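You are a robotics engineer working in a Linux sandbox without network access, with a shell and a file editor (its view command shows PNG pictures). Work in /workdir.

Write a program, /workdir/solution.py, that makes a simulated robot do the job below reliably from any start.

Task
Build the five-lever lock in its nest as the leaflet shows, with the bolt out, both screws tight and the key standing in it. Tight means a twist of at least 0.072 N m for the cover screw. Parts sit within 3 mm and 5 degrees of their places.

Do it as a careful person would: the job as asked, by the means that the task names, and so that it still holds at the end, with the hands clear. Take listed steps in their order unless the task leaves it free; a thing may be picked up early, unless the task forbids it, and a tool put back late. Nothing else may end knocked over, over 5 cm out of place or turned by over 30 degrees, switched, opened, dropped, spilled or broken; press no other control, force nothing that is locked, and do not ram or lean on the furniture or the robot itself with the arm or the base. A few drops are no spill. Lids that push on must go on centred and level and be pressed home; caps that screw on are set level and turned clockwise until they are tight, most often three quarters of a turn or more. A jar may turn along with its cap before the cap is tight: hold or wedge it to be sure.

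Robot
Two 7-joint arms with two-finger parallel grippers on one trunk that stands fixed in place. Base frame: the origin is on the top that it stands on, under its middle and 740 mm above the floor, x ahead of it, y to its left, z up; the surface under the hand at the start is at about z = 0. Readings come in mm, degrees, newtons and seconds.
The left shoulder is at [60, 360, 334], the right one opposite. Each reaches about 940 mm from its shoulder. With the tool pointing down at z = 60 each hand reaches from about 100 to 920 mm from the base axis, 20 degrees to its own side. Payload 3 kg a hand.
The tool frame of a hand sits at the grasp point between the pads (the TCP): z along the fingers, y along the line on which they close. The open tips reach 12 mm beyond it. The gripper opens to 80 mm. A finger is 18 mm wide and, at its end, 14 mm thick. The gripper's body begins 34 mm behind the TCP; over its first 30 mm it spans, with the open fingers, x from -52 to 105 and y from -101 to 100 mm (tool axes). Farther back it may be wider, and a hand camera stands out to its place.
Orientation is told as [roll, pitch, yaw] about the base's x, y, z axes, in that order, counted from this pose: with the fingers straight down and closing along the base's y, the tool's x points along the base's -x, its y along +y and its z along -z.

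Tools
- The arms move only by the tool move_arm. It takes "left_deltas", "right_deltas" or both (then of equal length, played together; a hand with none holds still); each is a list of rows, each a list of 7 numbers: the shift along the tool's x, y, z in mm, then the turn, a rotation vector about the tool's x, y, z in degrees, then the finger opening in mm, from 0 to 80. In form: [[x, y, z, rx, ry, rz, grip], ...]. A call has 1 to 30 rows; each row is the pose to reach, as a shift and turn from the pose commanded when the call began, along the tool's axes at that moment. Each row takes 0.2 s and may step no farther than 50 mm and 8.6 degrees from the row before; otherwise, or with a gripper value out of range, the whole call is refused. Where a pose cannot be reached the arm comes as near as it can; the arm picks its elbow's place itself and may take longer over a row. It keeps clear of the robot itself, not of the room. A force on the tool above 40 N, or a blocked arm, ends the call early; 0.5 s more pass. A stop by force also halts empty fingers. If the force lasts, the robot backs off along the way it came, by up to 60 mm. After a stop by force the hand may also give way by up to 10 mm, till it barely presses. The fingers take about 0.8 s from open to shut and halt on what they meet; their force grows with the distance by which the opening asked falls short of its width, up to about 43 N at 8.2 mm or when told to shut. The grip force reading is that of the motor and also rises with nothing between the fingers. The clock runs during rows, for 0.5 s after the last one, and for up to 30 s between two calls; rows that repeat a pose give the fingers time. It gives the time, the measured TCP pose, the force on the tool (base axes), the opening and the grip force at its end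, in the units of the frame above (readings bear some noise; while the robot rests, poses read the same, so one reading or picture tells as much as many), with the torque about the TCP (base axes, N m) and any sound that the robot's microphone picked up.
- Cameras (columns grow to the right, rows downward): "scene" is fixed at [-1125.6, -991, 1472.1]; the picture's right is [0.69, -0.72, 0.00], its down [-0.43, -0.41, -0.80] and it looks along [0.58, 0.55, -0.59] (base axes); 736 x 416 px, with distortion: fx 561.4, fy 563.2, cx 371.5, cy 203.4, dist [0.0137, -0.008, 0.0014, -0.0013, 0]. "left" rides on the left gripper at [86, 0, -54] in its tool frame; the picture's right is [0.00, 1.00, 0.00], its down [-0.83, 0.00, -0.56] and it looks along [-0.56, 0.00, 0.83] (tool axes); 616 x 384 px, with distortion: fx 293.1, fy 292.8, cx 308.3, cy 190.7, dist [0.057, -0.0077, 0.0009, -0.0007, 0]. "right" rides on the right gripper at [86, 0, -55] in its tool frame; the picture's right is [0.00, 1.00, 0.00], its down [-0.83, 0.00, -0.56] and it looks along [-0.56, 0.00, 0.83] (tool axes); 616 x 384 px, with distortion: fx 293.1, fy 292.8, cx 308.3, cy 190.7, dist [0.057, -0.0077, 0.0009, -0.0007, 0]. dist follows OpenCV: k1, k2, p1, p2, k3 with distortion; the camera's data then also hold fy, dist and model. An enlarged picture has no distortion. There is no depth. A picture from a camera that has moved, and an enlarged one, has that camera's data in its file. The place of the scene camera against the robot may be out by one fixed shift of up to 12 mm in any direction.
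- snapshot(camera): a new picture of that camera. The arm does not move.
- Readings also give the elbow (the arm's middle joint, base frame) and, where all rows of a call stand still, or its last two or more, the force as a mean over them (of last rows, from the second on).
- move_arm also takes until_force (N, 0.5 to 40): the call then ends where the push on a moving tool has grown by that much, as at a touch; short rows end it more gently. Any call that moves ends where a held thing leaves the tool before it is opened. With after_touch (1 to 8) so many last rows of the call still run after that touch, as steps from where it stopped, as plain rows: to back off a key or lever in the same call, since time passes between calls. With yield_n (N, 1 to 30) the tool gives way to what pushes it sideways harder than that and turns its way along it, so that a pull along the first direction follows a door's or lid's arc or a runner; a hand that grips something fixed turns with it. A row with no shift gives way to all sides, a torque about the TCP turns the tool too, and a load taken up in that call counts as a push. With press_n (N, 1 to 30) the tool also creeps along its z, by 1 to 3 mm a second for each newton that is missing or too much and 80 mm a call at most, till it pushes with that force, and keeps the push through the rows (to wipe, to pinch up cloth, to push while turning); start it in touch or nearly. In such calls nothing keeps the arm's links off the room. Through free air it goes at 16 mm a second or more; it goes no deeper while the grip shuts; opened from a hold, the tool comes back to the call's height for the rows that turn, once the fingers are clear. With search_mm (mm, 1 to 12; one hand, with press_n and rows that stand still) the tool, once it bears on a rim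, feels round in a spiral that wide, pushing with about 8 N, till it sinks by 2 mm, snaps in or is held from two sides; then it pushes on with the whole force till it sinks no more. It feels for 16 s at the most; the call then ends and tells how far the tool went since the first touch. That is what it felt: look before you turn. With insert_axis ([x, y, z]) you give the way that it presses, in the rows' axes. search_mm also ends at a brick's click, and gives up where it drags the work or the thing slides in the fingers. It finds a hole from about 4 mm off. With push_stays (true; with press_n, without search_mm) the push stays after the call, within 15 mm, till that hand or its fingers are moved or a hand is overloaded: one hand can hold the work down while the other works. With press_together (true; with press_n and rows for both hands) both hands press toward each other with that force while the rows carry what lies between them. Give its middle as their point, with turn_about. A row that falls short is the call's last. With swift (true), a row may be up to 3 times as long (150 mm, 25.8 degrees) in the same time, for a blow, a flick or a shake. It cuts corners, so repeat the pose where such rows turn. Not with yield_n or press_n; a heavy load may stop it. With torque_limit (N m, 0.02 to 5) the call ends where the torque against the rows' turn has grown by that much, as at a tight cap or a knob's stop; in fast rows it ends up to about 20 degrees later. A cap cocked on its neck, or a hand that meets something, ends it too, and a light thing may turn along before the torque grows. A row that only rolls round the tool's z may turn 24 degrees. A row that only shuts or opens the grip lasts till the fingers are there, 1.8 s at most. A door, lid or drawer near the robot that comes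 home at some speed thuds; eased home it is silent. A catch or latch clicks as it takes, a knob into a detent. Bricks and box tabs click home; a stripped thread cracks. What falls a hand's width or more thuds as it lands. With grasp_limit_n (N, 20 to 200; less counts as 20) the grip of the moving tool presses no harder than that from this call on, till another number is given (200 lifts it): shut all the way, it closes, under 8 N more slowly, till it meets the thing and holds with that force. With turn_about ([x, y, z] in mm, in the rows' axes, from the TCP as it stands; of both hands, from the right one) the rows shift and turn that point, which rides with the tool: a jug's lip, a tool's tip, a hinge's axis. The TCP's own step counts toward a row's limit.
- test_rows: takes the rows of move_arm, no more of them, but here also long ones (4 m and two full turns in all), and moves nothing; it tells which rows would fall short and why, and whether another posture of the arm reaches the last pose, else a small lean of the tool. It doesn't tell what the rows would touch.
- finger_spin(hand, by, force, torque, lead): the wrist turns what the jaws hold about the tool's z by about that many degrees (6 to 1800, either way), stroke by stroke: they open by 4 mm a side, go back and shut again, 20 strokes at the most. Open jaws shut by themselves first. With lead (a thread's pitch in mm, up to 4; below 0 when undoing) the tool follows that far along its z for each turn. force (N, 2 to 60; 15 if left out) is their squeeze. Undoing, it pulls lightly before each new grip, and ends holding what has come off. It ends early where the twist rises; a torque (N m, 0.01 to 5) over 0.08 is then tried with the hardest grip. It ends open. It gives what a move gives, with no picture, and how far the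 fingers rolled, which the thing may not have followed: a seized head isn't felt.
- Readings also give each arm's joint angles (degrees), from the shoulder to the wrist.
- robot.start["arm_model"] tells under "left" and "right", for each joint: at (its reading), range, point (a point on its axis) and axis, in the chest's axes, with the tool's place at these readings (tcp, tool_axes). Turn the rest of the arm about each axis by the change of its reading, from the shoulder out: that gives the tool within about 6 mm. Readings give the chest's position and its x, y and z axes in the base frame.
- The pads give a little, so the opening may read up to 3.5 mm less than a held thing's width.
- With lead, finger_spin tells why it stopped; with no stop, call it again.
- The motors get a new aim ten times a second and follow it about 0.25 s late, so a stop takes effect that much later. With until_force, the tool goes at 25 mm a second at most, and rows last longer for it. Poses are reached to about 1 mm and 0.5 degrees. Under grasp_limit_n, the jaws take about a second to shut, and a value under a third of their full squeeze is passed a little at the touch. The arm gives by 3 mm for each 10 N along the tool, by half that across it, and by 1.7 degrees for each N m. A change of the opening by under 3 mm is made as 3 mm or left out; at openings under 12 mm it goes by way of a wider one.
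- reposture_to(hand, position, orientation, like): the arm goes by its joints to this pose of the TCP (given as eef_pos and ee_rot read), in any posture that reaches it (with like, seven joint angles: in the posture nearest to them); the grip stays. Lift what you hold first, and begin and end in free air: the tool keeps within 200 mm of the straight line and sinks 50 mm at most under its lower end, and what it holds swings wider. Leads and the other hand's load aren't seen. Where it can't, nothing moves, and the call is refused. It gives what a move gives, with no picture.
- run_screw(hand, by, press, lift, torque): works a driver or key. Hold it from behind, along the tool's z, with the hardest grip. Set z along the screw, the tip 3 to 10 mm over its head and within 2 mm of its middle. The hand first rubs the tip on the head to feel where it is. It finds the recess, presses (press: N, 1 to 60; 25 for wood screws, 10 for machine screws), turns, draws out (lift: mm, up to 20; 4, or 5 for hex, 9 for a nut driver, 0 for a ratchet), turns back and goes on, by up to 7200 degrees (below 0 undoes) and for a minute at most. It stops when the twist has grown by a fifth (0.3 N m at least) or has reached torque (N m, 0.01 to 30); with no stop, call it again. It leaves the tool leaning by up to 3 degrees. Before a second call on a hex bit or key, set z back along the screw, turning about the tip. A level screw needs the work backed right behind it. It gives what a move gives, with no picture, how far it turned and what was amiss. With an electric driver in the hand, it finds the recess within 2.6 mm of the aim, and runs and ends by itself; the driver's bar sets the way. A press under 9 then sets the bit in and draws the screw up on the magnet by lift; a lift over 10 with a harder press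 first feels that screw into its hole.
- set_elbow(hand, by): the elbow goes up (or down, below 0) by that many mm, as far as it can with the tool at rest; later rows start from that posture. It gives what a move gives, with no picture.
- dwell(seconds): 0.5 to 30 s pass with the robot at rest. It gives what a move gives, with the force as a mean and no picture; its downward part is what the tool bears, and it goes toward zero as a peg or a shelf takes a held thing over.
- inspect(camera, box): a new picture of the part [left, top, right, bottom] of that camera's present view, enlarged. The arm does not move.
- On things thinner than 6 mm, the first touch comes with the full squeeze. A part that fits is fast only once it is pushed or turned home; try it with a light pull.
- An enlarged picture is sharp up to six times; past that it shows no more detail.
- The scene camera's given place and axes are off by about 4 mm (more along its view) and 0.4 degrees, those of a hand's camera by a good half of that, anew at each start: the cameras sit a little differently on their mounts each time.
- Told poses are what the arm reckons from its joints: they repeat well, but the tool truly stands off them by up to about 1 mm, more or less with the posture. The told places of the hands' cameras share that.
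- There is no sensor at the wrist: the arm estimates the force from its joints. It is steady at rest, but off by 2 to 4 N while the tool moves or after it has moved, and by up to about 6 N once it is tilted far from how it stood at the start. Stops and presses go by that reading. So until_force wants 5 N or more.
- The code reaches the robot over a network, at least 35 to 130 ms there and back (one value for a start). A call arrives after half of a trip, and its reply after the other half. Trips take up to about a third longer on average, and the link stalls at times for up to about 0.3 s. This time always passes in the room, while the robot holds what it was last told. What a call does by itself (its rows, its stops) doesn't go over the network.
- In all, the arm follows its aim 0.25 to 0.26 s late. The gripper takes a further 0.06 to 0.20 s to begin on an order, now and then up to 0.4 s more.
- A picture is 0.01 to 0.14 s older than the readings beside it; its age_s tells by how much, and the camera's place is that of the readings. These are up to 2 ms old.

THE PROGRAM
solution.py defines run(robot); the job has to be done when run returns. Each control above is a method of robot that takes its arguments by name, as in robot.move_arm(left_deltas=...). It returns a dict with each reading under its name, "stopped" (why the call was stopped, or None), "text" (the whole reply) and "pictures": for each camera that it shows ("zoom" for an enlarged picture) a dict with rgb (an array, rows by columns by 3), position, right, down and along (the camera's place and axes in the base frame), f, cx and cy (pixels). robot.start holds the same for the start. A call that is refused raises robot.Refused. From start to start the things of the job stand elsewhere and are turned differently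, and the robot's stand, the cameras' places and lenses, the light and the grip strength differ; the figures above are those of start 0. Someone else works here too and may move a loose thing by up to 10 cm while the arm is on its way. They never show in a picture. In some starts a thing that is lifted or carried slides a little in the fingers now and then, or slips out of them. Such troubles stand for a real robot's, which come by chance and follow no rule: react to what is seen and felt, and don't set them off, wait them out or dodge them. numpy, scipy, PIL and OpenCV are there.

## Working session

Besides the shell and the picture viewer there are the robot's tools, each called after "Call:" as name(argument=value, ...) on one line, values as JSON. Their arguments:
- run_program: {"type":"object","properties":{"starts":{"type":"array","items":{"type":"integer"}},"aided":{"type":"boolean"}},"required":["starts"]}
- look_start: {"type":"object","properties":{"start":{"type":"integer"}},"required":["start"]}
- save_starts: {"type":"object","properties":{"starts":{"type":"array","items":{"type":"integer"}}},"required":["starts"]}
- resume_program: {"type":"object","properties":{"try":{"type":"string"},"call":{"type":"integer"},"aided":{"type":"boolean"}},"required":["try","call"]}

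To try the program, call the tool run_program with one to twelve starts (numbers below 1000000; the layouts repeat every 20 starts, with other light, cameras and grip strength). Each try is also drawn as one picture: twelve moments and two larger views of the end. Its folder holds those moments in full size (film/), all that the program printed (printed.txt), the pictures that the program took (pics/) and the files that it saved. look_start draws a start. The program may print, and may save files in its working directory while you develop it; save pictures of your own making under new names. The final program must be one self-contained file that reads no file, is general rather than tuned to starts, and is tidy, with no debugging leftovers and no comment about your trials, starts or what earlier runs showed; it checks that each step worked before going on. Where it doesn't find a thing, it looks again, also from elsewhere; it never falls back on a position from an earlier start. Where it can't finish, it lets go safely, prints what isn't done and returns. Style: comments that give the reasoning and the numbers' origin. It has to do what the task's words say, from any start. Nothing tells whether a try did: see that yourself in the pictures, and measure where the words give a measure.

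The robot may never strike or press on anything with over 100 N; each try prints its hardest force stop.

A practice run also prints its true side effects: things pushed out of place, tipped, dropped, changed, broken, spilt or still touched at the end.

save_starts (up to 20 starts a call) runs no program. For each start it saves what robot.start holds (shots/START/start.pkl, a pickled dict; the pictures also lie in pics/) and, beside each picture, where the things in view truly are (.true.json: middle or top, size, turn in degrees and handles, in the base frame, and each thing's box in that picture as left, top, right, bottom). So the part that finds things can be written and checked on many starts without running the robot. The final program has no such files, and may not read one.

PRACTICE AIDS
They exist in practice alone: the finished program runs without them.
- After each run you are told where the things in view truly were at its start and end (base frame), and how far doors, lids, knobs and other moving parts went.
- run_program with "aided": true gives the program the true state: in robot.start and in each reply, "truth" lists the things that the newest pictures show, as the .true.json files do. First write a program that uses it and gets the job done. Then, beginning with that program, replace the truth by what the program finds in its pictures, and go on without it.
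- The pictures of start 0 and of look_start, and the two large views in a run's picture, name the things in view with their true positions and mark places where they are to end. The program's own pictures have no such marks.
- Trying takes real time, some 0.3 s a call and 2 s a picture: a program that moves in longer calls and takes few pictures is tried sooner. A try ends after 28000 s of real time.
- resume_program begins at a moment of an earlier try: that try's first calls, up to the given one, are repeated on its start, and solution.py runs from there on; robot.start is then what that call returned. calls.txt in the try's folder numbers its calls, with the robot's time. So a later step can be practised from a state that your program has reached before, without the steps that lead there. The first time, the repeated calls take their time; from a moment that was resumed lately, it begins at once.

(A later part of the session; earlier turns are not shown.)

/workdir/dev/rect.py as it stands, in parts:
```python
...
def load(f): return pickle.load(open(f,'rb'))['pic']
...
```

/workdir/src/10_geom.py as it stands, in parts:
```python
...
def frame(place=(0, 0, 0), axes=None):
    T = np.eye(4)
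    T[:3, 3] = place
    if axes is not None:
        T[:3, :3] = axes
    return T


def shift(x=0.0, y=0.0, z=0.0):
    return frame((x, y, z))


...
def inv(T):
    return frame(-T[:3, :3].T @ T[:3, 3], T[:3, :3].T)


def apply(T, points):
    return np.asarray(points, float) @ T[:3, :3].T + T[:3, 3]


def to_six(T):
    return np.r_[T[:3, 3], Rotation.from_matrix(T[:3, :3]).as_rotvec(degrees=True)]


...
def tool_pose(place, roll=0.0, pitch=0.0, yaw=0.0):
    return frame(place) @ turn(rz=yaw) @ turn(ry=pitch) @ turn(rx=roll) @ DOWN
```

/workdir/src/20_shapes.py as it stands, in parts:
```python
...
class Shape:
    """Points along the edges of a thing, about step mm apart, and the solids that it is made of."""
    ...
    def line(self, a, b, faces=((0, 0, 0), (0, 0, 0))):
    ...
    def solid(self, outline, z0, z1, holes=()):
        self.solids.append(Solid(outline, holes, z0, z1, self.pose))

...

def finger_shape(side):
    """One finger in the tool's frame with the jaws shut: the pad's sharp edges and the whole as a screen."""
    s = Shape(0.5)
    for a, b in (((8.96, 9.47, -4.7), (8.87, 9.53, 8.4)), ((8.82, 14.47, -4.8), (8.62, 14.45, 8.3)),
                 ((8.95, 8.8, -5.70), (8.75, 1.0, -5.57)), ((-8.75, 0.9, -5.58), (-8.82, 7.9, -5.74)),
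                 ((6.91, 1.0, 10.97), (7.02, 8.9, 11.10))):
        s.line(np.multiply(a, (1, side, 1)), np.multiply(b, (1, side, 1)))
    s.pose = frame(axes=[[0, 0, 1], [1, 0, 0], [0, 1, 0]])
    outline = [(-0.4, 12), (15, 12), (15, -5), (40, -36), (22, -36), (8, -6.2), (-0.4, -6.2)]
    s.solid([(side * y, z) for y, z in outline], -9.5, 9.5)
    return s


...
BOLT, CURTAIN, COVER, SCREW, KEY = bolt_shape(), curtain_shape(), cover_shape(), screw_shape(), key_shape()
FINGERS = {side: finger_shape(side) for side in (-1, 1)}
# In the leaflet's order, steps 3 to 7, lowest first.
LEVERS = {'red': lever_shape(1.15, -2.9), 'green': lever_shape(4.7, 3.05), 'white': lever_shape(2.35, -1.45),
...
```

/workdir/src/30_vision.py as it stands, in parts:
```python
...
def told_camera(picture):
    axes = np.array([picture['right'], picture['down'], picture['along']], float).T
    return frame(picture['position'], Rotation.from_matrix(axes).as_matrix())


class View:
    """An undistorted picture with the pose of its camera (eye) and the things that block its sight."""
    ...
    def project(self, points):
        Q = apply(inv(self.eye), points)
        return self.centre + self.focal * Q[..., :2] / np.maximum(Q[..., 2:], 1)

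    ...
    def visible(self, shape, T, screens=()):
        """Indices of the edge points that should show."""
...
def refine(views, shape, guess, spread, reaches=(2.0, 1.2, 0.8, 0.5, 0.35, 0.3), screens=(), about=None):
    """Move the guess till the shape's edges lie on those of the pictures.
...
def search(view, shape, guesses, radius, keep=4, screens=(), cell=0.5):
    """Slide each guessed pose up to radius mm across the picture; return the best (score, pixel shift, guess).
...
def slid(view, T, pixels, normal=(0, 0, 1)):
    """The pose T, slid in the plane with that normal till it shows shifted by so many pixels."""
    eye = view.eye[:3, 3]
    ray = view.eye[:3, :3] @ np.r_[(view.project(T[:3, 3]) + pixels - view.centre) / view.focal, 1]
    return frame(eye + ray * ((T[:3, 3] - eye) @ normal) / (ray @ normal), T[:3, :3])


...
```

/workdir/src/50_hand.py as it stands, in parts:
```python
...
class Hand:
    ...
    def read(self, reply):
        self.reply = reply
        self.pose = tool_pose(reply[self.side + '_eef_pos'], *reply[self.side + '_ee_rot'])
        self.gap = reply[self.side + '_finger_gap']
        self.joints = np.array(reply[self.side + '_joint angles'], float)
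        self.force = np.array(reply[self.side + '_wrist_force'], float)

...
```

```bash
cd /workdir; cat src/30_vision.py src/50_hand.py; cat dev/base.py
```

```text
# ----------------------------------------------------------------------------------------------
# Seeing: fit an edge model to pictures
# ----------------------------------------------------------------------------------------------

def told_camera(picture):
    axes = np.array([picture['right'], picture['down'], picture['along']], float).T
    return frame(picture['position'], Rotation.from_matrix(axes).as_matrix())


class View:
    """An undistorted picture with the pose of its camera (eye) and the things that block its sight."""

    def __init__(self, picture, eye, screens=()):
        self.rgb = picture['rgb']
        self.image = cv2.GaussianBlur(self.rgb.astype(np.float32), (0, 0), 0.6)
        self.eye, self.screens = eye, list(screens)
        self.focal, self.centre = picture['f'], np.array([picture['cx'], picture['cy']], float)
        self.size = np.array(self.rgb.shape[1::-1])

    def project(self, points):
        Q = apply(inv(self.eye), points)
        return self.centre + self.focal * Q[..., :2] / np.maximum(Q[..., 2:], 1)

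    def inside(self, pixels, margin=3):
        return (pixels > margin).all(-1) & (pixels < self.size - 1 - margin).all(-1)

    def colours(self, pixels):
        pixels = pixels.astype(np.float32)
        return cv2.remap(self.image, pixels[..., 0], pixels[..., 1], cv2.INTER_LINEAR, borderMode=cv2.BORDER_REPLICATE)

    def scale(self, points):
        """Pixels per mm at these points."""
        return self.focal / np.linalg.norm(points - self.eye[:3, 3], axis=-1)

    def screened(self, points, screens=()):
        hidden = np.zeros(len(points), bool)
        for shape, T in [*self.screens, *screens]:
            hidden |= shape.hides(apply(inv(T), points), apply(inv(T), self.eye[:3, 3]), -0.05)
        return hidden

    def visible(self, shape, T, screens=()):
        """Indices of the edge points that should show."""
        eye = apply(inv(T), self.eye[:3, 3])
        sight = eye - shape.points
        sight /= np.linalg.norm(sight, axis=1)[:, None]
        in_outline = np.einsum('nij,nj->ni', shape.faces, sight).prod(1) <= 0
        end_on = np.abs((shape.along * sight).sum(1)) > 0.97
        k = np.flatnonzero(in_outline & ~end_on & self.inside(self.project(apply(T, shape.points))))
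        k = k[~shape.hides(shape.points[k], eye, 0.15)]
        return k[~self.screened(apply(T, shape.points[k]), screens)]

    def tangents(self, shape, T, k):
        pixels = self.project(apply(T, shape.points[k]))
        step = self.project(apply(T, shape.points[k] + 0.1 * shape.along[k])) - pixels
        return pixels, step / np.linalg.norm(step, axis=1)[:, None]

    def edges(self, shape, T, k, reach):
        """The best picture edge within reach mm across each point: its pixel, normal and a weight of 0 to 1."""
        pixels, tangent = self.tangents(shape, T, k)
        normal = np.c_[-tangent[:, 1], tangent[:, 0]]
        scale = np.median(self.scale(apply(T, shape.points[k])))
        r = max(reach * scale, 1.5)
        s = np.arange(-int(r + 5), int(r + 5) + 1)
        across = pixels[:, None] + s[None, :, None] * normal[:, None]
        spread = 0.3 * min(shape.step * scale, 10)
        profile = np.mean([self.colours(across + a * spread * tangent[:, None]) for a in (-1, -0.5, 0, 0.5, 1)], 0)
        slope = np.linalg.norm(gaussian_filter1d(profile, 0.9, axis=1, order=1), axis=2)
        peak = (slope > np.roll(slope, 1, 1)) & (slope >= np.roll(slope, -1, 1)) & (np.abs(s) <= r)
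        # Near edges count for more, and strong ones only a little more, so that highlights don't win.
        j = (peak * np.minimum(slope, 3 + 0.25 * slope) * np.exp(-(s / r) ** 2)).argmax(1)
        i = np.arange(len(k))
        a, b, c = slope[i, j - 1], slope[i, j], slope[i, (j + 1) % len(s)]
        offset = s[j] + np.clip(0.5 * (a - c) / np.minimum(a - 2 * b + c, -1e-6), -0.5, 0.5)
        grain = max(0.5, 1.5 * np.percentile(slope, 30))
        weight = peak[i, j] * np.clip((b - grain) / (2 * grain), 0, 1)
        return pixels + offset[:, None] * normal, normal, weight

    def agreement(self, shape, T, screens=()):
        """For each point that should show, how well an edge of its direction lies there (0 to 1)."""
        k = self.visible(shape, T, screens)
        if len(k) < 5:
            return np.zeros(0)
        pixels, tangent = self.tangents(shape, T, k)
        found, normal, weight = self.edges(shape, T, k, 0.35)
        across = np.linalg.norm(self.colours((found + normal)[None]) - self.colours((found - normal)[None]), axis=2)[0]
        along = np.linalg.norm(self.colours((found + tangent)[None]) - self.colours((found - tangent)[None]), axis=2)[0]
        return weight * (across > 1.5 * along)


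class Fit:
    """A pose found in pictures, with the share of the expected edges that were there."""

    def __init__(self, pose, views, shape, screens=()):
        agree = np.concatenate([view.agreement(shape, pose, screens) for view in views])
        self.pose, self.count = pose, len(agree)
        self.quality = agree.sum() / (len(agree) + 10)


def refine(views, shape, guess, spread, reaches=(2.0, 1.2, 0.8, 0.5, 0.35, 0.3), screens=(), about=None):
    """Move the guess till the shape's edges lie on those of the pictures.

    spread tells how far it is likely to be off (mm and degrees), along and about the axes of the
    frame `about`; by default those of the base, at the shape's origin.
    """
    about = frame(guess[:3, 3]) if about is None else about
    rest = inv(about) @ guess
    prior = np.diag(1 / np.square(np.asarray(spread, float)))
    x = np.zeros(6)
    for reach in reaches:
        T = about @ from_six(x) @ rest
        nudged = [about @ from_six(x + 0.01 * e) @ rest for e in np.eye(6)]
        H, g = prior.copy(), -prior @ x
        for view in views:
            k = view.visible(shape, T, screens)
            if len(k) < 5:
                continue
            found, normal, weight = view.edges(shape, T, k, reach)
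            scale = view.scale(apply(T, shape.points[k]))
            misses = [((view.project(apply(U, shape.points[k])) - found) * normal).sum(1) / scale for U in [T] + nudged]
            J = (np.array(misses[1:]) - misses[0]).T / 0.01
            # Neighbouring points share their errors, so each counts as good to 0.3 mm only.
            weight = weight / (1 + (misses[0] / (0.5 * reach)) ** 2) ** 2 / 0.3 ** 2
            H += J.T @ (weight[:, None] * J)
            g -= J.T @ (weight * misses[0])
        x += np.linalg.solve(H, g)
    return Fit(about @ from_six(x) @ rest, views, shape, screens)


def search(view, shape, guesses, radius, keep=4, screens=(), cell=0.5):
    """Slide each guessed pose up to radius mm across the picture; return the best (score, pixel shift, guess).

    The score compares edge directions only, so it depends on neither light nor colour.
    """
    zoom = min(1.0, 1 / (cell * view.scale(guesses[0][:3, 3])))
    image = cv2.GaussianBlur(cv2.resize(view.image, None, fx=zoom, fy=zoom, interpolation=cv2.INTER_AREA), (0, 0), 0.7)
    gx, gy = cv2.Sobel(image, -1, 1, 0) / 8, cv2.Sobel(image, -1, 0, 1) / 8
    energy = (gx * gx + gy * gy).sum(2)
    field = ((gx * gx - gy * gy).sum(2) + 2j * (gx * gy).sum(2)) / (energy + 6 + 4 * np.median(energy))
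    r = int(math.ceil(radius * view.scale(guesses[0][:3, 3]) * zoom))
    field = cv2.GaussianBlur(np.dstack([field.real, field.imag]).astype(np.float32), (0, 0), 0.8)
    field = np.pad(field, ((r + 1, r + 1), (r + 1, r + 1), (0, 0)))
    windows = np.lib.stride_tricks.sliding_window_view(field, (2 * r + 1, 2 * r + 1), (0, 1))
    results = []
    for T in guesses:
        k = view.visible(shape, T, screens)
        if len(k) < 12:
            continue
        k = k[::1 + len(k) // 160]
        pixels, t = view.tangents(shape, T, k)
        u, v = np.round((pixels + 0.5) * zoom + 0.5).astype(int).T
        wanted = -np.c_[t[:, 0] ** 2 - t[:, 1] ** 2, 2 * t[:, 0] * t[:, 1]].astype(np.float32)
        score = np.tensordot(wanted, windows[v, u], 2) / (len(k) + 10)
        dv, du = np.unravel_index(score.argmax(), score.shape)
        results.append((score[dv, du], (np.array([du, dv]) - r) / zoom, T))
    return sorted(results, key=lambda result: -result[0])[:keep]


def slid(view, T, pixels, normal=(0, 0, 1)):
    """The pose T, slid in the plane with that normal till it shows shifted by so many pixels."""
    eye = view.eye[:3, 3]
    ray = view.eye[:3, :3] @ np.r_[(view.project(T[:3, 3]) + pixels - view.centre) / view.focal, 1]
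    return frame(eye + ray * ((T[:3, 3] - eye) @ normal) / (ray @ normal), T[:3, :3])


ON_BENCH = (3, 3, 0.7, 0.25, 0.25, 5)  # the arm's own error leaves the bench's height and tilt a little open


def find_lying(view, shape, guesses, radius, spread=ON_BENCH, screens=(), keep=4):
    """The best fit of a thing that rests near one of the guessed poses."""
    fits = [refine([view], shape, slid(view, T, pixels), spread, screens=screens)
            for _, pixels, T in search(view, shape, guesses, radius, keep, screens)]
    return max(fits, key=lambda fit: fit.quality, default=None)


def spun(T, angles):
    return [frame(T[:3, 3]) @ turn(rz=a) @ frame(axes=T[:3, :3]) for a in angles]


# ----------------------------------------------------------------------------------------------
# One hand: moving, gripping and looking
# ----------------------------------------------------------------------------------------------

class Trouble(Exception):
    """A step did not work."""


class Hand:
    def __init__(self, robot, side):
        self.robot, self.side = robot, side
        self.read(robot.start)
        self.aim = self.pose  # the commanded pose, which rows count from
        self.opening = 80.0
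        self.told_mount = inv(self.pose) @ told_camera(robot.start['pictures'][side])
        self.mount = self.told_mount
        picture = robot.start['pictures'][side]
        self.focal, self.centre = picture['f'], np.array([picture['cx'], picture['cy']])
        self.picture_size = np.array(picture['rgb'].shape[1::-1])

    def read(self, reply):
        self.reply = reply
        self.pose = tool_pose(reply[self.side + '_eef_pos'], *reply[self.side + '_ee_rot'])
        self.gap = reply[self.side + '_finger_gap']
        self.joints = np.array(reply[self.side + '_joint angles'], float)
        self.force = np.array(reply[self.side + '_wrist_force'], float)

    def rows(self, poses, opening):
        return [[float(v) for v in (*to_six(inv(self.aim) @ T), opening)] for T in poses]

    def play(self, poses, opening=None, **options):
        """Run rows through these poses, 20 a call so that no call turns the tool by 180 degrees."""
        if opening is not None:
            self.opening = float(np.clip(opening, 0, 80))
        for i in range(0, len(poses), 20):
            part = poses[i:i + 20]
            self.read(self.robot.move_arm(**{self.side + '_deltas': self.rows(part, self.opening)}, **options))
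            self.aim = part[-1]
            off, angle = apart(self.aim, self.pose)
            if self.reply['stopped'] or off > 8 or angle > 3:
                self.aim = self.pose
                return False
        return True

    def move(self, *targets, opening=None, pace=40.0, rest=0, **options):
        """Go through the targets in straight lines, pace mm a row."""
        poses, last = [], self.aim
        for T in targets:
            distance, angle = apart(last, T)
            n = max(1, math.ceil(distance / pace), math.ceil(angle / 8))
            poses += [between(last, T, (i + 1) / n) for i in range(n)]
            last = T
        return self.play(poses + [last] * rest, opening, **options)

    def grip(self, opening, **options):
        self.play([self.aim] * 3, opening, **options)

    def settle(self, T, within=0.3, tries=5, pace=10.0):
        """Go to T and work off what the joints' friction leaves (about 0.5 mm a move)."""
        self.move(T, pace=pace)
        for _ in range(tries):
            miss = T[:3, 3] - self.pose[:3, 3]
            if np.hypot(*miss[:2]) <= within and abs(miss[2]) <= 0.6:
                break
            self.move(shift(*(0.7 * miss)) @ self.aim)

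    def fingers(self, tool):
        return [(FINGERS[side], tool @ shift(y=side * self.gap / 2)) for side in (-1, 1)]

    def look(self, points=None, margin=5.0, window=None):
        """An enlarged picture that holds these points with so many mm round them."""
        if window is None:
            Q = apply(inv(self.pose @ self.mount), points)
            depth = np.maximum(Q[:, 2:], 20)
            pixels, pad = self.centre + self.focal * Q[:, :2] / depth, self.focal * margin / depth
            window = (pixels - pad).min(0), (pixels + pad).max(0)
        lo, hi = np.clip(window[0], 0, self.picture_size), np.clip(window[1], 0, self.picture_size)
        size = self.picture_size * np.clip(((hi - lo) / self.picture_size).max(), 1 / 6, 1)
        lo = np.clip((lo + hi - size) / 2, 0, self.picture_size - size)
        reply = self.robot.inspect(camera=self.side, box=[int(v) for v in (*lo, *(lo + size))])
        picture = reply['pictures']['zoom']
        tool = told_camera(picture) @ inv(self.told_mount)
        view = View(picture, tool @ self.mount, self.fingers(tool))
        view.tool = tool
        return view

    def calibrate(self):
        """Find where the camera truly sits from its view of the pads, wide open and nearly shut."""
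        views = []
        for opening, sides in ((16, (0,)), (80, (-1, 1))):
            self.play([self.aim] * 6, opening)
            for side in sides:
                middle = self.pose @ shift(2, side * (opening / 2 + 6), 3)
                view = self.look([middle[:3, 3]], 19)
                view.eye, view.screens = self.mount, []
                views.append((view, self.gap))
        # The gap differs between the pictures, so each finger's camera is shifted instead of the finger.
        pads = Shape(0.5)
        pads.points = np.concatenate([FINGERS[side].points + [0, side * views[0][1] / 2, 0] for side in (-1, 1)])
        pads.along = np.concatenate([FINGERS[side].along for side in (-1, 1)])
        pads.faces = np.concatenate([FINGERS[side].faces for side in (-1, 1)])
        _, pixels, T = search(views[0][0], pads, [np.eye(4)], 9, cell=0.3)[0]
        guess = slid(views[0][0], T, pixels, self.mount[:3, 2])
        self.views, self.pads, self.guess = views, pads, guess


import math, time, pickle
import numpy as np, cv2
from scipy.spatial.transform import Rotation as Rot, Slerp

R0 = np.diag([-1.0, 1.0, -1.0])
def rpy(r=0, p=0, y=0):
    return Rot.from_euler('xyz', [r, p, y], degrees=True).as_matrix() @ R0
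def rotv(v):
    return Rot.from_rotvec(np.array(v, float), degrees=True).as_matrix()

class Bot:
    def __init__(s, robot):
        s.r = robot; s.last = robot.start
        s.cmd = {h: s.pose(h) for h in ('left', 'right')}
        s.grip = {h: min(80, s.last[h + '_finger_gap']) for h in ('left', 'right')}
        s.n = 0
    def pose(s, h):
        return np.array(s.last[h + '_eef_pos'], float), rpy(*s.last[h + '_ee_rot'])
    def go(s, h, p=None, R=None, grip=None, step=40, turn=8, hold=0, **kw):
        p0, Ra = s.cmd[h]
        p = p0 if p is None else np.array(p, float); R = Ra if R is None else R
        g = s.grip[h] if grip is None else grip
        rv = Rot.from_matrix(Ra.T @ R).as_rotvec(degrees=True)
        n = max(1, math.ceil(np.linalg.norm(p - p0) / step), math.ceil(np.linalg.norm(rv) / turn))
        W = [(p0 + (p - p0) * k / n, Ra @ rotv(rv * k / n)) for k in range(1, n + 1)] + [(p, R)] * hold
        while W:
            part, W = W[:20], W[20:]
            pc, Rc = s.cmd[h]
            rows = [list(Rc.T @ (q - pc)) + list(Rot.from_matrix(Rc.T @ Q).as_rotvec(degrees=True)) + [g] for q, Q in part]
            s.last = s.r.move_arm(**{h + '_deltas': [[float(v) for v in r] for r in rows]}, **kw)
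            s.grip[h] = g
            s.cmd[h] = part[-1]
            if s.last['stopped']:
                s.cmd[h] = s.pose(h); print('STOP', s.last['stopped']); break
            pm, Rm = s.pose(h)
            if np.linalg.norm(pm - s.cmd[h][0]) > 4 or Rot.from_matrix(Rm.T @ s.cmd[h][1]).magnitude() > 0.03:
                print('SHORT', np.round(pm - s.cmd[h][0], 1), [l for l in s.last['text'].split('\n') if not l.startswith(('left', 'right', 'chest', 'time'))]); s.cmd[h] = (pm, Rm)
        return s.last
    def show(s, h, tag=''):
        L = s.last
        print(tag, 't', L['time_s'], 'pos', L[h + '_eef_pos'], 'rot', L[h + '_ee_rot'], 'F', L[h + '_wrist_force'], 'gap', L[h + '_finger_gap'], 'gf', L[h + '_grasp_force'], 'q', L[h + '_joint angles'], 'cmd', np.round(s.cmd[h][0], 1))
    def zoom(s, cam, box, name=None):
        r = s.r.inspect(camera=cam, box=[int(round(v)) for v in box])
        pic = r['pictures']['zoom']
        if name: s.save(pic, name)
        return pic
    def snap(s, cam, name=None):
        r = s.r.snapshot(camera=cam)
        pic = r['pictures'][cam]
        if name: s.save(pic, name)
        return pic
    def save(s, pic, name):
        cv2.imwrite(name + '.png', pic['rgb'][..., ::-1])
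        pickle.dump({'pic': pic, 'state': {k: v for k, v in s.last.items() if k != 'pictures'}}, open(name + '.pkl', 'wb'))
    def look_at(s, h, target, dist, yaw=0, pitch=0, roll=0):
        R = rpy(roll, pitch, yaw)
        cam = np.array([86, 0, -54.5]); al = np.array([-0.5626, 0, 0.8267])
        p = np.array(target, float) - R @ (cam + al * dist)
        return s.go(h, p, R)
def proj(pic, P):
    d = np.array(P, float) - pic['position']
    z = d @ pic['along']
    return np.stack([pic['cx'] + pic['f'] * (d @ pic['right']) / z, pic['cy'] + pic.get('fy', pic['f']) * (d @ pic['down']) / z], -1)
def campic(b, h):
    p, R = b.pose(h)
    return dict(position=p + R @ [86, 0, -54.5], right=R @ [0, 1, 0], down=R @ [-0.8267, 0, -0.5626], along=R @ [-0.5626, 0, 0.8267], f=293.1, cx=308.3, cy=190.7)
def zoom_at(b, cam, P, half, name):
    pic = campic(b, cam)
    u, v = proj(pic, P)
    z = (np.array(P) - pic['position']) @ pic['along']
    w = max(half * pic['f'] / z, 30); h = w * 384 / 616
    return b.zoom(cam, [max(0,u - w), max(0,v - h), min(616,u + w), min(384,v + h)], name)

def rows_to(b, h, poses, g=80):
    pc, Rc = b.cmd[h]
    return [[float(v) for v in list(Rc.T @ (np.array(q, float) - pc)) + list(Rot.from_matrix(Rc.T @ Q).as_rotvec(degrees=True)) + [g]] for q, Q in poses]
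def extra(r):
    return [l for l in r['text'].split('\n') if not l.startswith(('left_', 'right_', 'chest', 'time_s'))]
```

View /workdir/start0/pics/000_scene.png

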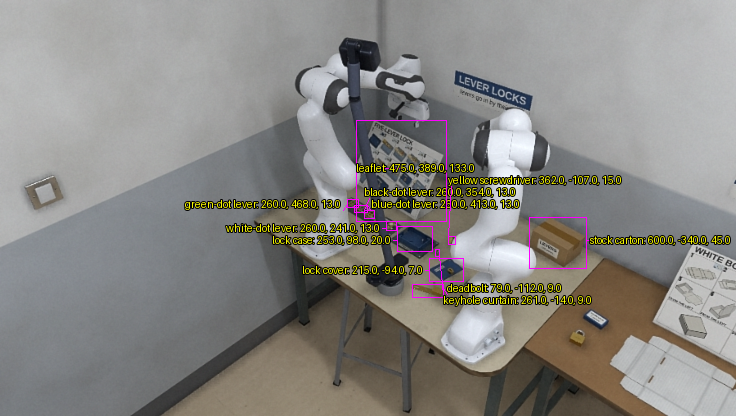

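```bash
cd /workdir; ls runs/005_start3 runs/007_start3 runs/004_start1 | head -150; cat shots/3/pics/*scene*.true.json | head -120; cat dev/mont.py dev/rect.py
```

```text
runs/004_start1:
calls.txt
case.pkl
case.png
case2.pkl
case2.png
case2z.pkl
case2z.png
casez.pkl
casez.png
film
film.png
leaf.pkl
leaf.png
leaf00.pkl
leaf00.png
leaf01.pkl
leaf01.png
leaf02.pkl
leaf02.png
leaf03.pkl
leaf03.png
leaf10.pkl
leaf10.png
leaf11.pkl
leaf11.png
leaf12.pkl
leaf12.png
leaf13.pkl
leaf13.png
leaf20.pkl
leaf20.png
leaf21.pkl
leaf21.png
leaf22.pkl
leaf22.png
leaf23.pkl
leaf23.png
leaf30.pkl
leaf30.png
leaf31.pkl
leaf31.png
leaf32.pkl
leaf32.png
leaf33.pkl
leaf33.png
leaf40.pkl
leaf40.png
leaf41.pkl
leaf41.png
leaf42.pkl
leaf42.png
leaf43.pkl
leaf43.png
lev.pkl
lev.png
lev2.pkl
lev2.png
lev2z.pkl
lev2z.png
levz.pkl
levz.png
pics
printed.txt
solution.py
wall.pkl
wall.png

runs/005_start3:
calls.txt
cover0.pkl
cover0.png
cover1.pkl
cover1.png
cover2.pkl
cover2.png
cover3.pkl
cover3.png
curtain0.pkl
curtain0.png
curtain1.pkl
curtain1.png
curtain2.pkl
curtain2.png
curtain3.pkl
curtain3.png
deadbolt0.pkl
deadbolt0.png
deadbolt1.pkl
deadbolt1.png
deadbolt2.pkl
deadbolt2.png
deadbolt3.pkl
deadbolt3.png
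film
film.png
fing0.pkl
fing0.png
fing20.pkl
fing20.png
fingside.pkl
fingside.png
fingside2.pkl
fingside2.png
key0.pkl
key0.png
key1.pkl
key1.png
key2.pkl
key2.png
key3.pkl
key3.png
pics
printed.txt
screw0.pkl
screw0.png
screw1.pkl
screw1.png
screw2.pkl
screw2.png
screw3.pkl
screw3.png
solution.py

runs/007_start3:
F24.pkl
F24.png
F24_-1.pkl
F24_-1.png
F24_1.pkl
F24_1.png
F50.pkl
F50.png
F50_-1.pkl
F50_-1.png
F50_1.pkl
F50_1.png
F6.pkl
F6.png
F6_-1.pkl
F6_-1.png
F6_1.pkl
F6_1.png
F80.pkl
F80.png
F80_-1.pkl
F80_-1.png
F80_1.pkl
F80_1.png
boss0.pkl
{"time_s": 0.0, "things": [{"name": "deadbolt", "centre": [382.0, -194.0, 9.0], "size": [114.0, 26.0, 18.0], "yaw": -128.0, "tilt": 0, "foot_top_z": [0.0, 18.0], "box": [486, 199, 530, 255]}, {"name": "red-dot lever", "centre": [310.0, 298.0, 13.0], "size": [62.0, 39.0, 2.0], "yaw": 2.0, "tilt": 0, "foot_top_z": [12.0, 14.0], "box": [250, 167, 270, 197]}, {"name": "green-dot lever", "centre": [310.0, 468.0, 13.0], "size": [62.0, 43.0, 2.0], "yaw": -3.0, "tilt": 0, "foot_top_z": [12.0, 14.0], "box": [170, 141, 192, 170]}, {"name": "white-dot lever", "centre": [310.0, 241.0, 13.0], "size": [62.0, 40.0, 2.0], "yaw": 1.0, "tilt": 0, "foot_top_z": [12.0, 14.0], "box": [277, 176, 297, 206]}, {"name": "blue-dot lever", "centre": [310.0, 413.0, 13.0], "size": [62.0, 38.0, 2.0], "yaw": -1.0, "tilt": 0, "foot_top_z": [12.0, 14.0], "box": [197, 149, 218, 179]}, {"name": "black-dot lever", "centre": [310.0, 354.0, 13.0], "size": [62.0, 41.0, 2.0], "yaw": 3.0, "tilt": 0, "foot_top_z": [12.0, 14.0], "box": [223, 158, 244, 188]}, {"name": "keyhole curtain", "centre": [323.0, -31.0, 9.0], "size": [15.0, 19.0, 19.0], "yaw": -118.0, "tilt": 0, "foot_top_z": [0.0, 19.0], "box": [414, 222, 424, 234]}, {"name": "lock cover", "centre": [172.0, -69.0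, 7.0], "size": [109.0, 77.0, 14.0], "yaw": -131.0, "tilt": 0, "foot_top_z": [0.0, 15.0], "box": [381, 274, 447, 346]}, {"name": "lever key", "centre": [266.0, -273.0, 41.0], "size": [6.0, 26.0, 76.0], "yaw": -90.0, "tilt": 2, "foot_top_z": [3.0, 79.0], "box": [534, 285, 547, 300]}, {"name": "cover screw", "centre": [205.0, 99.0, 4.0], "size": [9.0, 9.0, 16.0], "yaw": -148.0, "tilt": 77, "foot_top_z": [-3.0, 10.0], "box": [332, 258, 337, 267]}, {"name": "cover screw", "centre": [292.0, -64.0, 4.0], "size": [9.0, 9.0, 16.0], "yaw": 162.0, "tilt": 77, "foot_top_z": [-3.0, 10.0], "box": [428, 244, 434, 253]}, {"name": "leaflet", "centre": [536.0, 337.0, 133.0], "size": [420.0, 193.0, 265.0], "yaw": -87.0, "tilt": 0, "foot_top_z": [0.0, 265.0], "box": [171, -10, 392, 148]}, {"name": "yellow screwdriver", "centre": [577.0, -5.0, 15.0], "size": [204.0, 34.0, 31.0], "yaw": -90.0, "tilt": 0, "foot_top_z": [0.0, 31.0], "handles": [[577.0, 52.0, 15.0]], "box": [397, 89, 491, 129]}, {"name": "stock carton", "centre": [650.0, -340.0, 45.0], "size": [160.0, 120.0, 90.0], "yaw": -95.0, "tilt": 0, "foot_top_z": [0.0, 90.0], "box": [563, 93, 663, 172]}, {"name": "lock case", "centre": [303.0, 98.0, 20.0], "size": [116.0, 84.0, 24.0], "yaw": -90.0, "tilt": 0, "foot_top_z": [8.0, 33.0], "box": [317, 184, 388, 244]}]}import sys, cv2, numpy as np
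# usage: mont.py out cols [rot] files...
out, cols = sys.argv[1], int(sys.argv[2]); fs = sys.argv[3:]
rot = fs[0] == 'rot'
if rot: fs = fs[1:]
ims = [cv2.imread(f) for f in fs]
h = max(i.shape[0] for i in ims); w = max(i.shape[1] for i in ims)
rows = (len(ims) + cols - 1) // cols
W = np.zeros((rows * h, cols * w, 3), np.uint8)
for k, (i, f) in enumerate(zip(ims, fs)):
    if rot: i = np.ascontiguousarray(i[::-1, ::-1])
    cv2.putText(i, f.split('/')[-1][:-4], (4, 14), 0, 0.5, (0, 255, 255), 1)
    W[k // cols * h:k // cols * h + i.shape[0], k % cols * w:k % cols * w + i.shape[1]] = i
cv2.imwrite(out, W)
import sys, pickle, glob, numpy as np, cv2
sys.path.insert(0,'/workdir/dev')
from base import *
def load(f): return pickle.load(open(f,'rb'))['pic']
def rect(pic, c, yaw, z, xr, yr, S=8, grid=5, label=''):
    a=np.radians(yaw); u=np.array([np.cos(a),np.sin(a),0]); v=np.array([-np.sin(a),np.cos(a),0])
    X,Y=np.meshgrid(np.arange(xr[0],xr[1],1/S),np.arange(yr[1],yr[0],-1/S))
    P=np.array([c[0],c[1],z])+X[...,None]*u+Y[...,None]*v
    uv=proj(pic,P).astype(np.float32)
    im=cv2.remap(pic['rgb'],uv[...,0],uv[...,1],cv2.INTER_CUBIC)[...,::-1].copy()
    if grid:
        o=im.copy()
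        for x in range(int(np.ceil(xr[0]/grid))*grid,int(xr[1]),grid):
            px=int(round((x-xr[0])*S)); cv2.line(o,(px,0),(px,im.shape[0]),(0,255,0),1)
        for y in range(int(np.ceil(yr[0]/grid))*grid,int(yr[1]),grid):
            py=int(round((yr[1]-y)*S)); cv2.line(o,(0,py),(im.shape[1],py),(0,255,0),1)
        im=cv2.addWeighted(im,0.75,o,0.25,0)
        for x in range(int(np.ceil(xr[0]/grid/2))*grid*2,int(xr[1]),grid*2): cv2.putText(im,str(x),(int((x-xr[0])*S)+2,10),0,0.35,(0,255,255),1)
        for y in range(int(np.ceil(yr[0]/grid/2))*grid*2,int(yr[1]),grid*2): cv2.putText(im,str(y),(0,int((yr[1]-y)*S)-2),0,0.35,(0,255,255),1)
    cv2.putText(im,label,(30,25),0,0.5,(255,255,255),1)
    return im
def stack(ims, cols, out):
    h=max(i.shape[0] for i in ims); w=max(i.shape[1] for i in ims); rows=(len(ims)+cols-1)//cols
    W=np.zeros((rows*h,cols*w,3),np.uint8)
    for k,i in enumerate(ims): W[k//cols*h:k//cols*h+i.shape[0],k%cols*w:k%cols*w+i.shape[1]]=i
    cv2.imwrite(out,W)
```

```bash
cd /workdir; python3 dev/mont.py /tmp/leaf.png 2 runs/004_start1/leaf.png runs/004_start1/leaf30.png runs/004_start1/leaf31.png runs/004_start1/leaf32.png runs/004_start1/leaf33.png runs/004_start1/leaf42.png; python3 dev/mont.py /tmp/sc.png 2 runs/005_start3/screw{0,1,2,3}.png runs/005_start3/key{0,1}.png
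```

```text
(no output)
```

View /tmp/leaf.png

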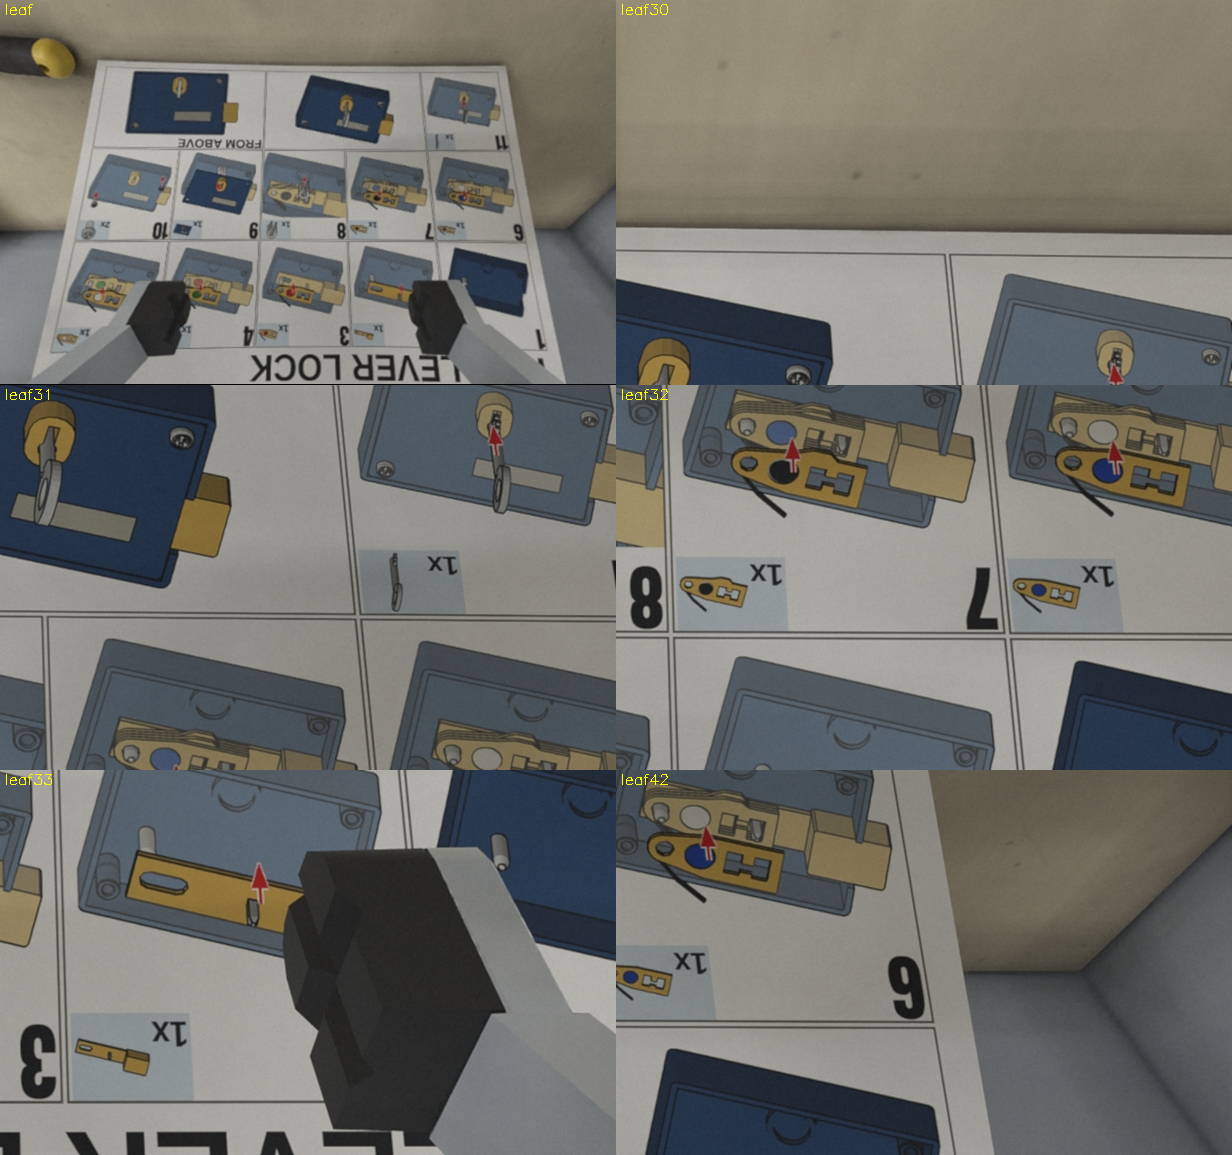

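View /tmp/sc.png

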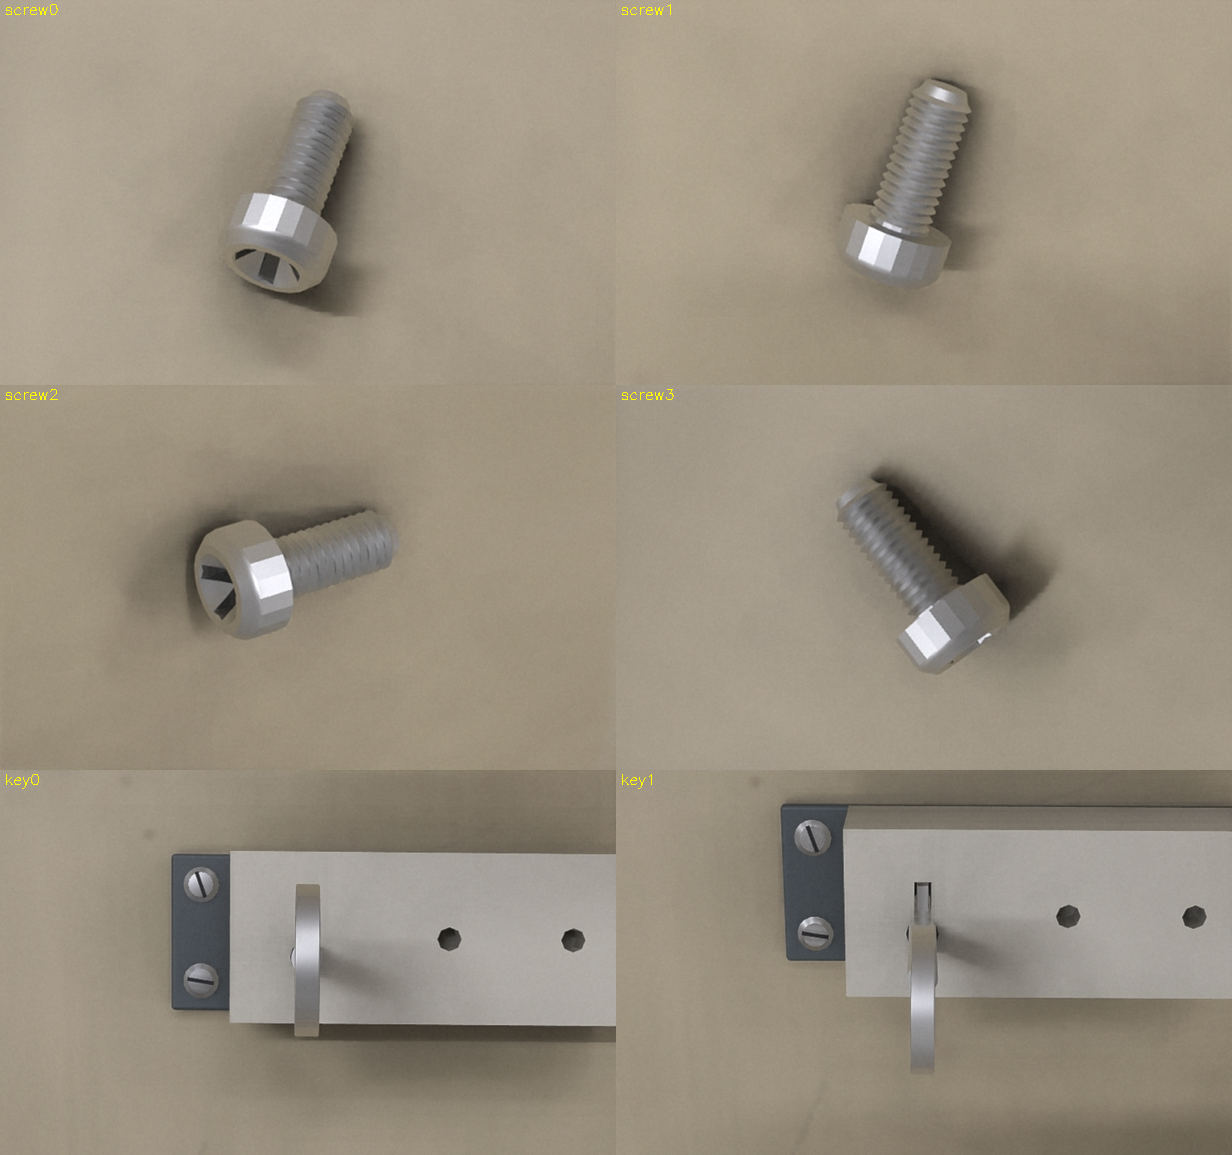

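```bash
cd /workdir; export OPENBLAS_NUM_THREADS=1
python3 - <<'E'
import re
s=open('src/20_shapes.py').read()
a=s.index('def finger_shape'); b=s.index('DOT = ')
s=s[:a]+'''@functools.lru_cache(maxsize=None)
def jaws_shape(gap):
    """Both fingers in the tool's frame: the pads' sharp edges, and the whole as a screen."""
    s = Shape(0.5)
    for side in (-1, 1):
        s.pose = shift(y=side * gap / 2)
        for a, b in (((8.96, 9.47, -4.7), (8.87, 9.53, 8.4)), ((8.82, 14.47, -4.8), (8.62, 14.45, 8.3)),
                     ((8.95, 8.8, -5.70), (8.75, 1.0, -5.57)), ((-8.75, 0.9, -5.58), (-8.82, 7.9, -5.74)),
                     ((6.91, 1.0, 10.97), (7.02, 8.9, 11.10))):
            s.line(np.multiply(a, (1, side, 1)), np.multiply(b, (1, side, 1)))
        s.pose = s.pose @ frame(axes=[[0, 0, 1], [1, 0, 0], [0, 1, 0]])
        outline = [(-0.4, 12), (15, 12), (15, -5), (40, -36), (22, -36), (8, -6.2), (-0.4, -6.2)]
        s.solid([(side * y, z) for y, z in outline], -9.5, 9.5)
    return s


'''+s[b:]
s=s.replace("FINGERS = {side: finger_shape(side) for side in (-1, 1)}\n","")
open('src/20_shapes.py','w').write(s)
s=open('src/10_geom.py').read()
s=s.replace("import math\n","import functools\nimport math\n",1)
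open('src/10_geom.py','w').write(s)
E
cat > dev/lib.py <<'E'
import sys,glob,pickle,os,time,json
for f in sorted(glob.glob('/workdir/src/[123]*.py')): exec(compile(open(f).read(),f,'exec'))
def loadp(f): return pickle.load(open(f,'rb'))
def overlay(view, items, S=2):
    im=cv2.resize(view.rgb[...,::-1],None,fx=S,fy=S,interpolation=cv2.INTER_CUBIC)
    for it in items:
        shape,T=it[:2]; col=it[2] if len(it)>2 else (0,255,0)
        k=view.visible(shape,T, it[3] if len(it)>3 else ())
        for u,v in view.project(apply(T,shape.points[k])):
            cv2.circle(im,(int(round(((u+.5)*S-.5)*16)),int(round(((v+.5)*S-.5)*16))),14,col,-1,cv2.LINE_AA,4)
    return im
def stack(ims, cols, out):
    h=max(i.shape[0] for i in ims); w=max(i.shape[1] for i in ims); rows=(len(ims)+cols-1)//cols
    W=np.zeros((rows*h,cols*w,3),np.uint8)
    for k,i in enumerate(ims): W[k//cols*h:k//cols*h+i.shape[0],k%cols*w:k%cols*w+i.shape[1]]=i
    cv2.imwrite(out,W)
np.set_printoptions(precision=2,suppress=True,linewidth=160)
E
cat > dev/t4.py <<'E'
exec(open('/workdir/dev/lib.py').read())
import copy
def fv(name):
    d=loadp(f'runs/007_start3/{name}.pkl'); st=d['state']
    T=tool_pose(st['right_eef_pos'],*st['right_ee_rot'])
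    m=inv(T)@told_camera(d['pic'])
    return View(d['pic'],m), st['right_finger_gap'], m
ims=[]
for g in (80,50,24,6):
    (v1,gap,m),(v2,_,_)=fv(f'F{g}_-1'),fv(f'F{g}_1')
    sh=copy.copy(jaws_shape(gap)); sh.solids=[]
    t=time.time()
    r=search(v1,sh,[np.eye(4)],7,cell=0.3); r2=search(v2,sh,[np.eye(4)],7,cell=0.3)
    print(g,gap,r[0][:2],r2[0][:2])
    guess=slid(v1,np.eye(4),(r[0][1]+r2[0][1])/2,m[:3,2])
    fit=refine([v1,v2],sh,guess,(3,3,3,.25,.25,.25),reaches=(1.5,1.0,0.6,0.4,0.3,0.2,0.2),about=frame(m[:3,3]))
    print('  tool in told frame',to_six(fit.pose),'q',fit.quality,fit.count,'mount',to_six(inv(fit.pose)@m)[:3],time.time()-t)
    if g in(80,24): ims+=[overlay(v,[(sh,fit.pose)],1) for v in (v1,v2)]
stack(ims,2,'/tmp/a.png')
E
python3 dev/t4.py
```

```text
80 79.9 (np.float32(0.75165164), array([-10.51, -21.02])) (np.float32(0.7162845), array([ -3.5 , -17.52]))
  tool in told frame [ 1.41 -0.48  0.6  -0.15 -0.05  0.16] q 0.9453768 196 mount [ 84.65   0.79 -54.87] 0.035125732421875
50 50.0 (np.float32(0.7634078), array([ -6.99, -20.96])) (np.float32(0.7199364), array([ -3.51, -14.03]))
  tool in told frame [ 1.35 -0.45  0.54 -0.15 -0.06  0.14] q 0.9514563 196 mount [ 84.69   0.78 -54.93] 0.032685279846191406
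24 23.9 (np.float32(0.7806891), array([ -6.92, -17.31])) (np.float32(0.7588417), array([ -3.48, -17.39]))
  tool in told frame [ 1.43 -0.41  0.6  -0.12 -0.04  0.12] q 0.9496818 196 mount [ 84.64   0.75 -54.85] 0.0337066650390625
6 5.9 (np.float32(0.759727), array([ -6.93, -17.33])) (np.float32(0.75811), array([ -6.93, -17.32]))
  tool in told frame [ 1.41 -0.38  0.62 -0.07 -0.06  0.09] q 0.95281285 340 mount [ 84.63   0.71 -54.91] 0.04073500633239746
```

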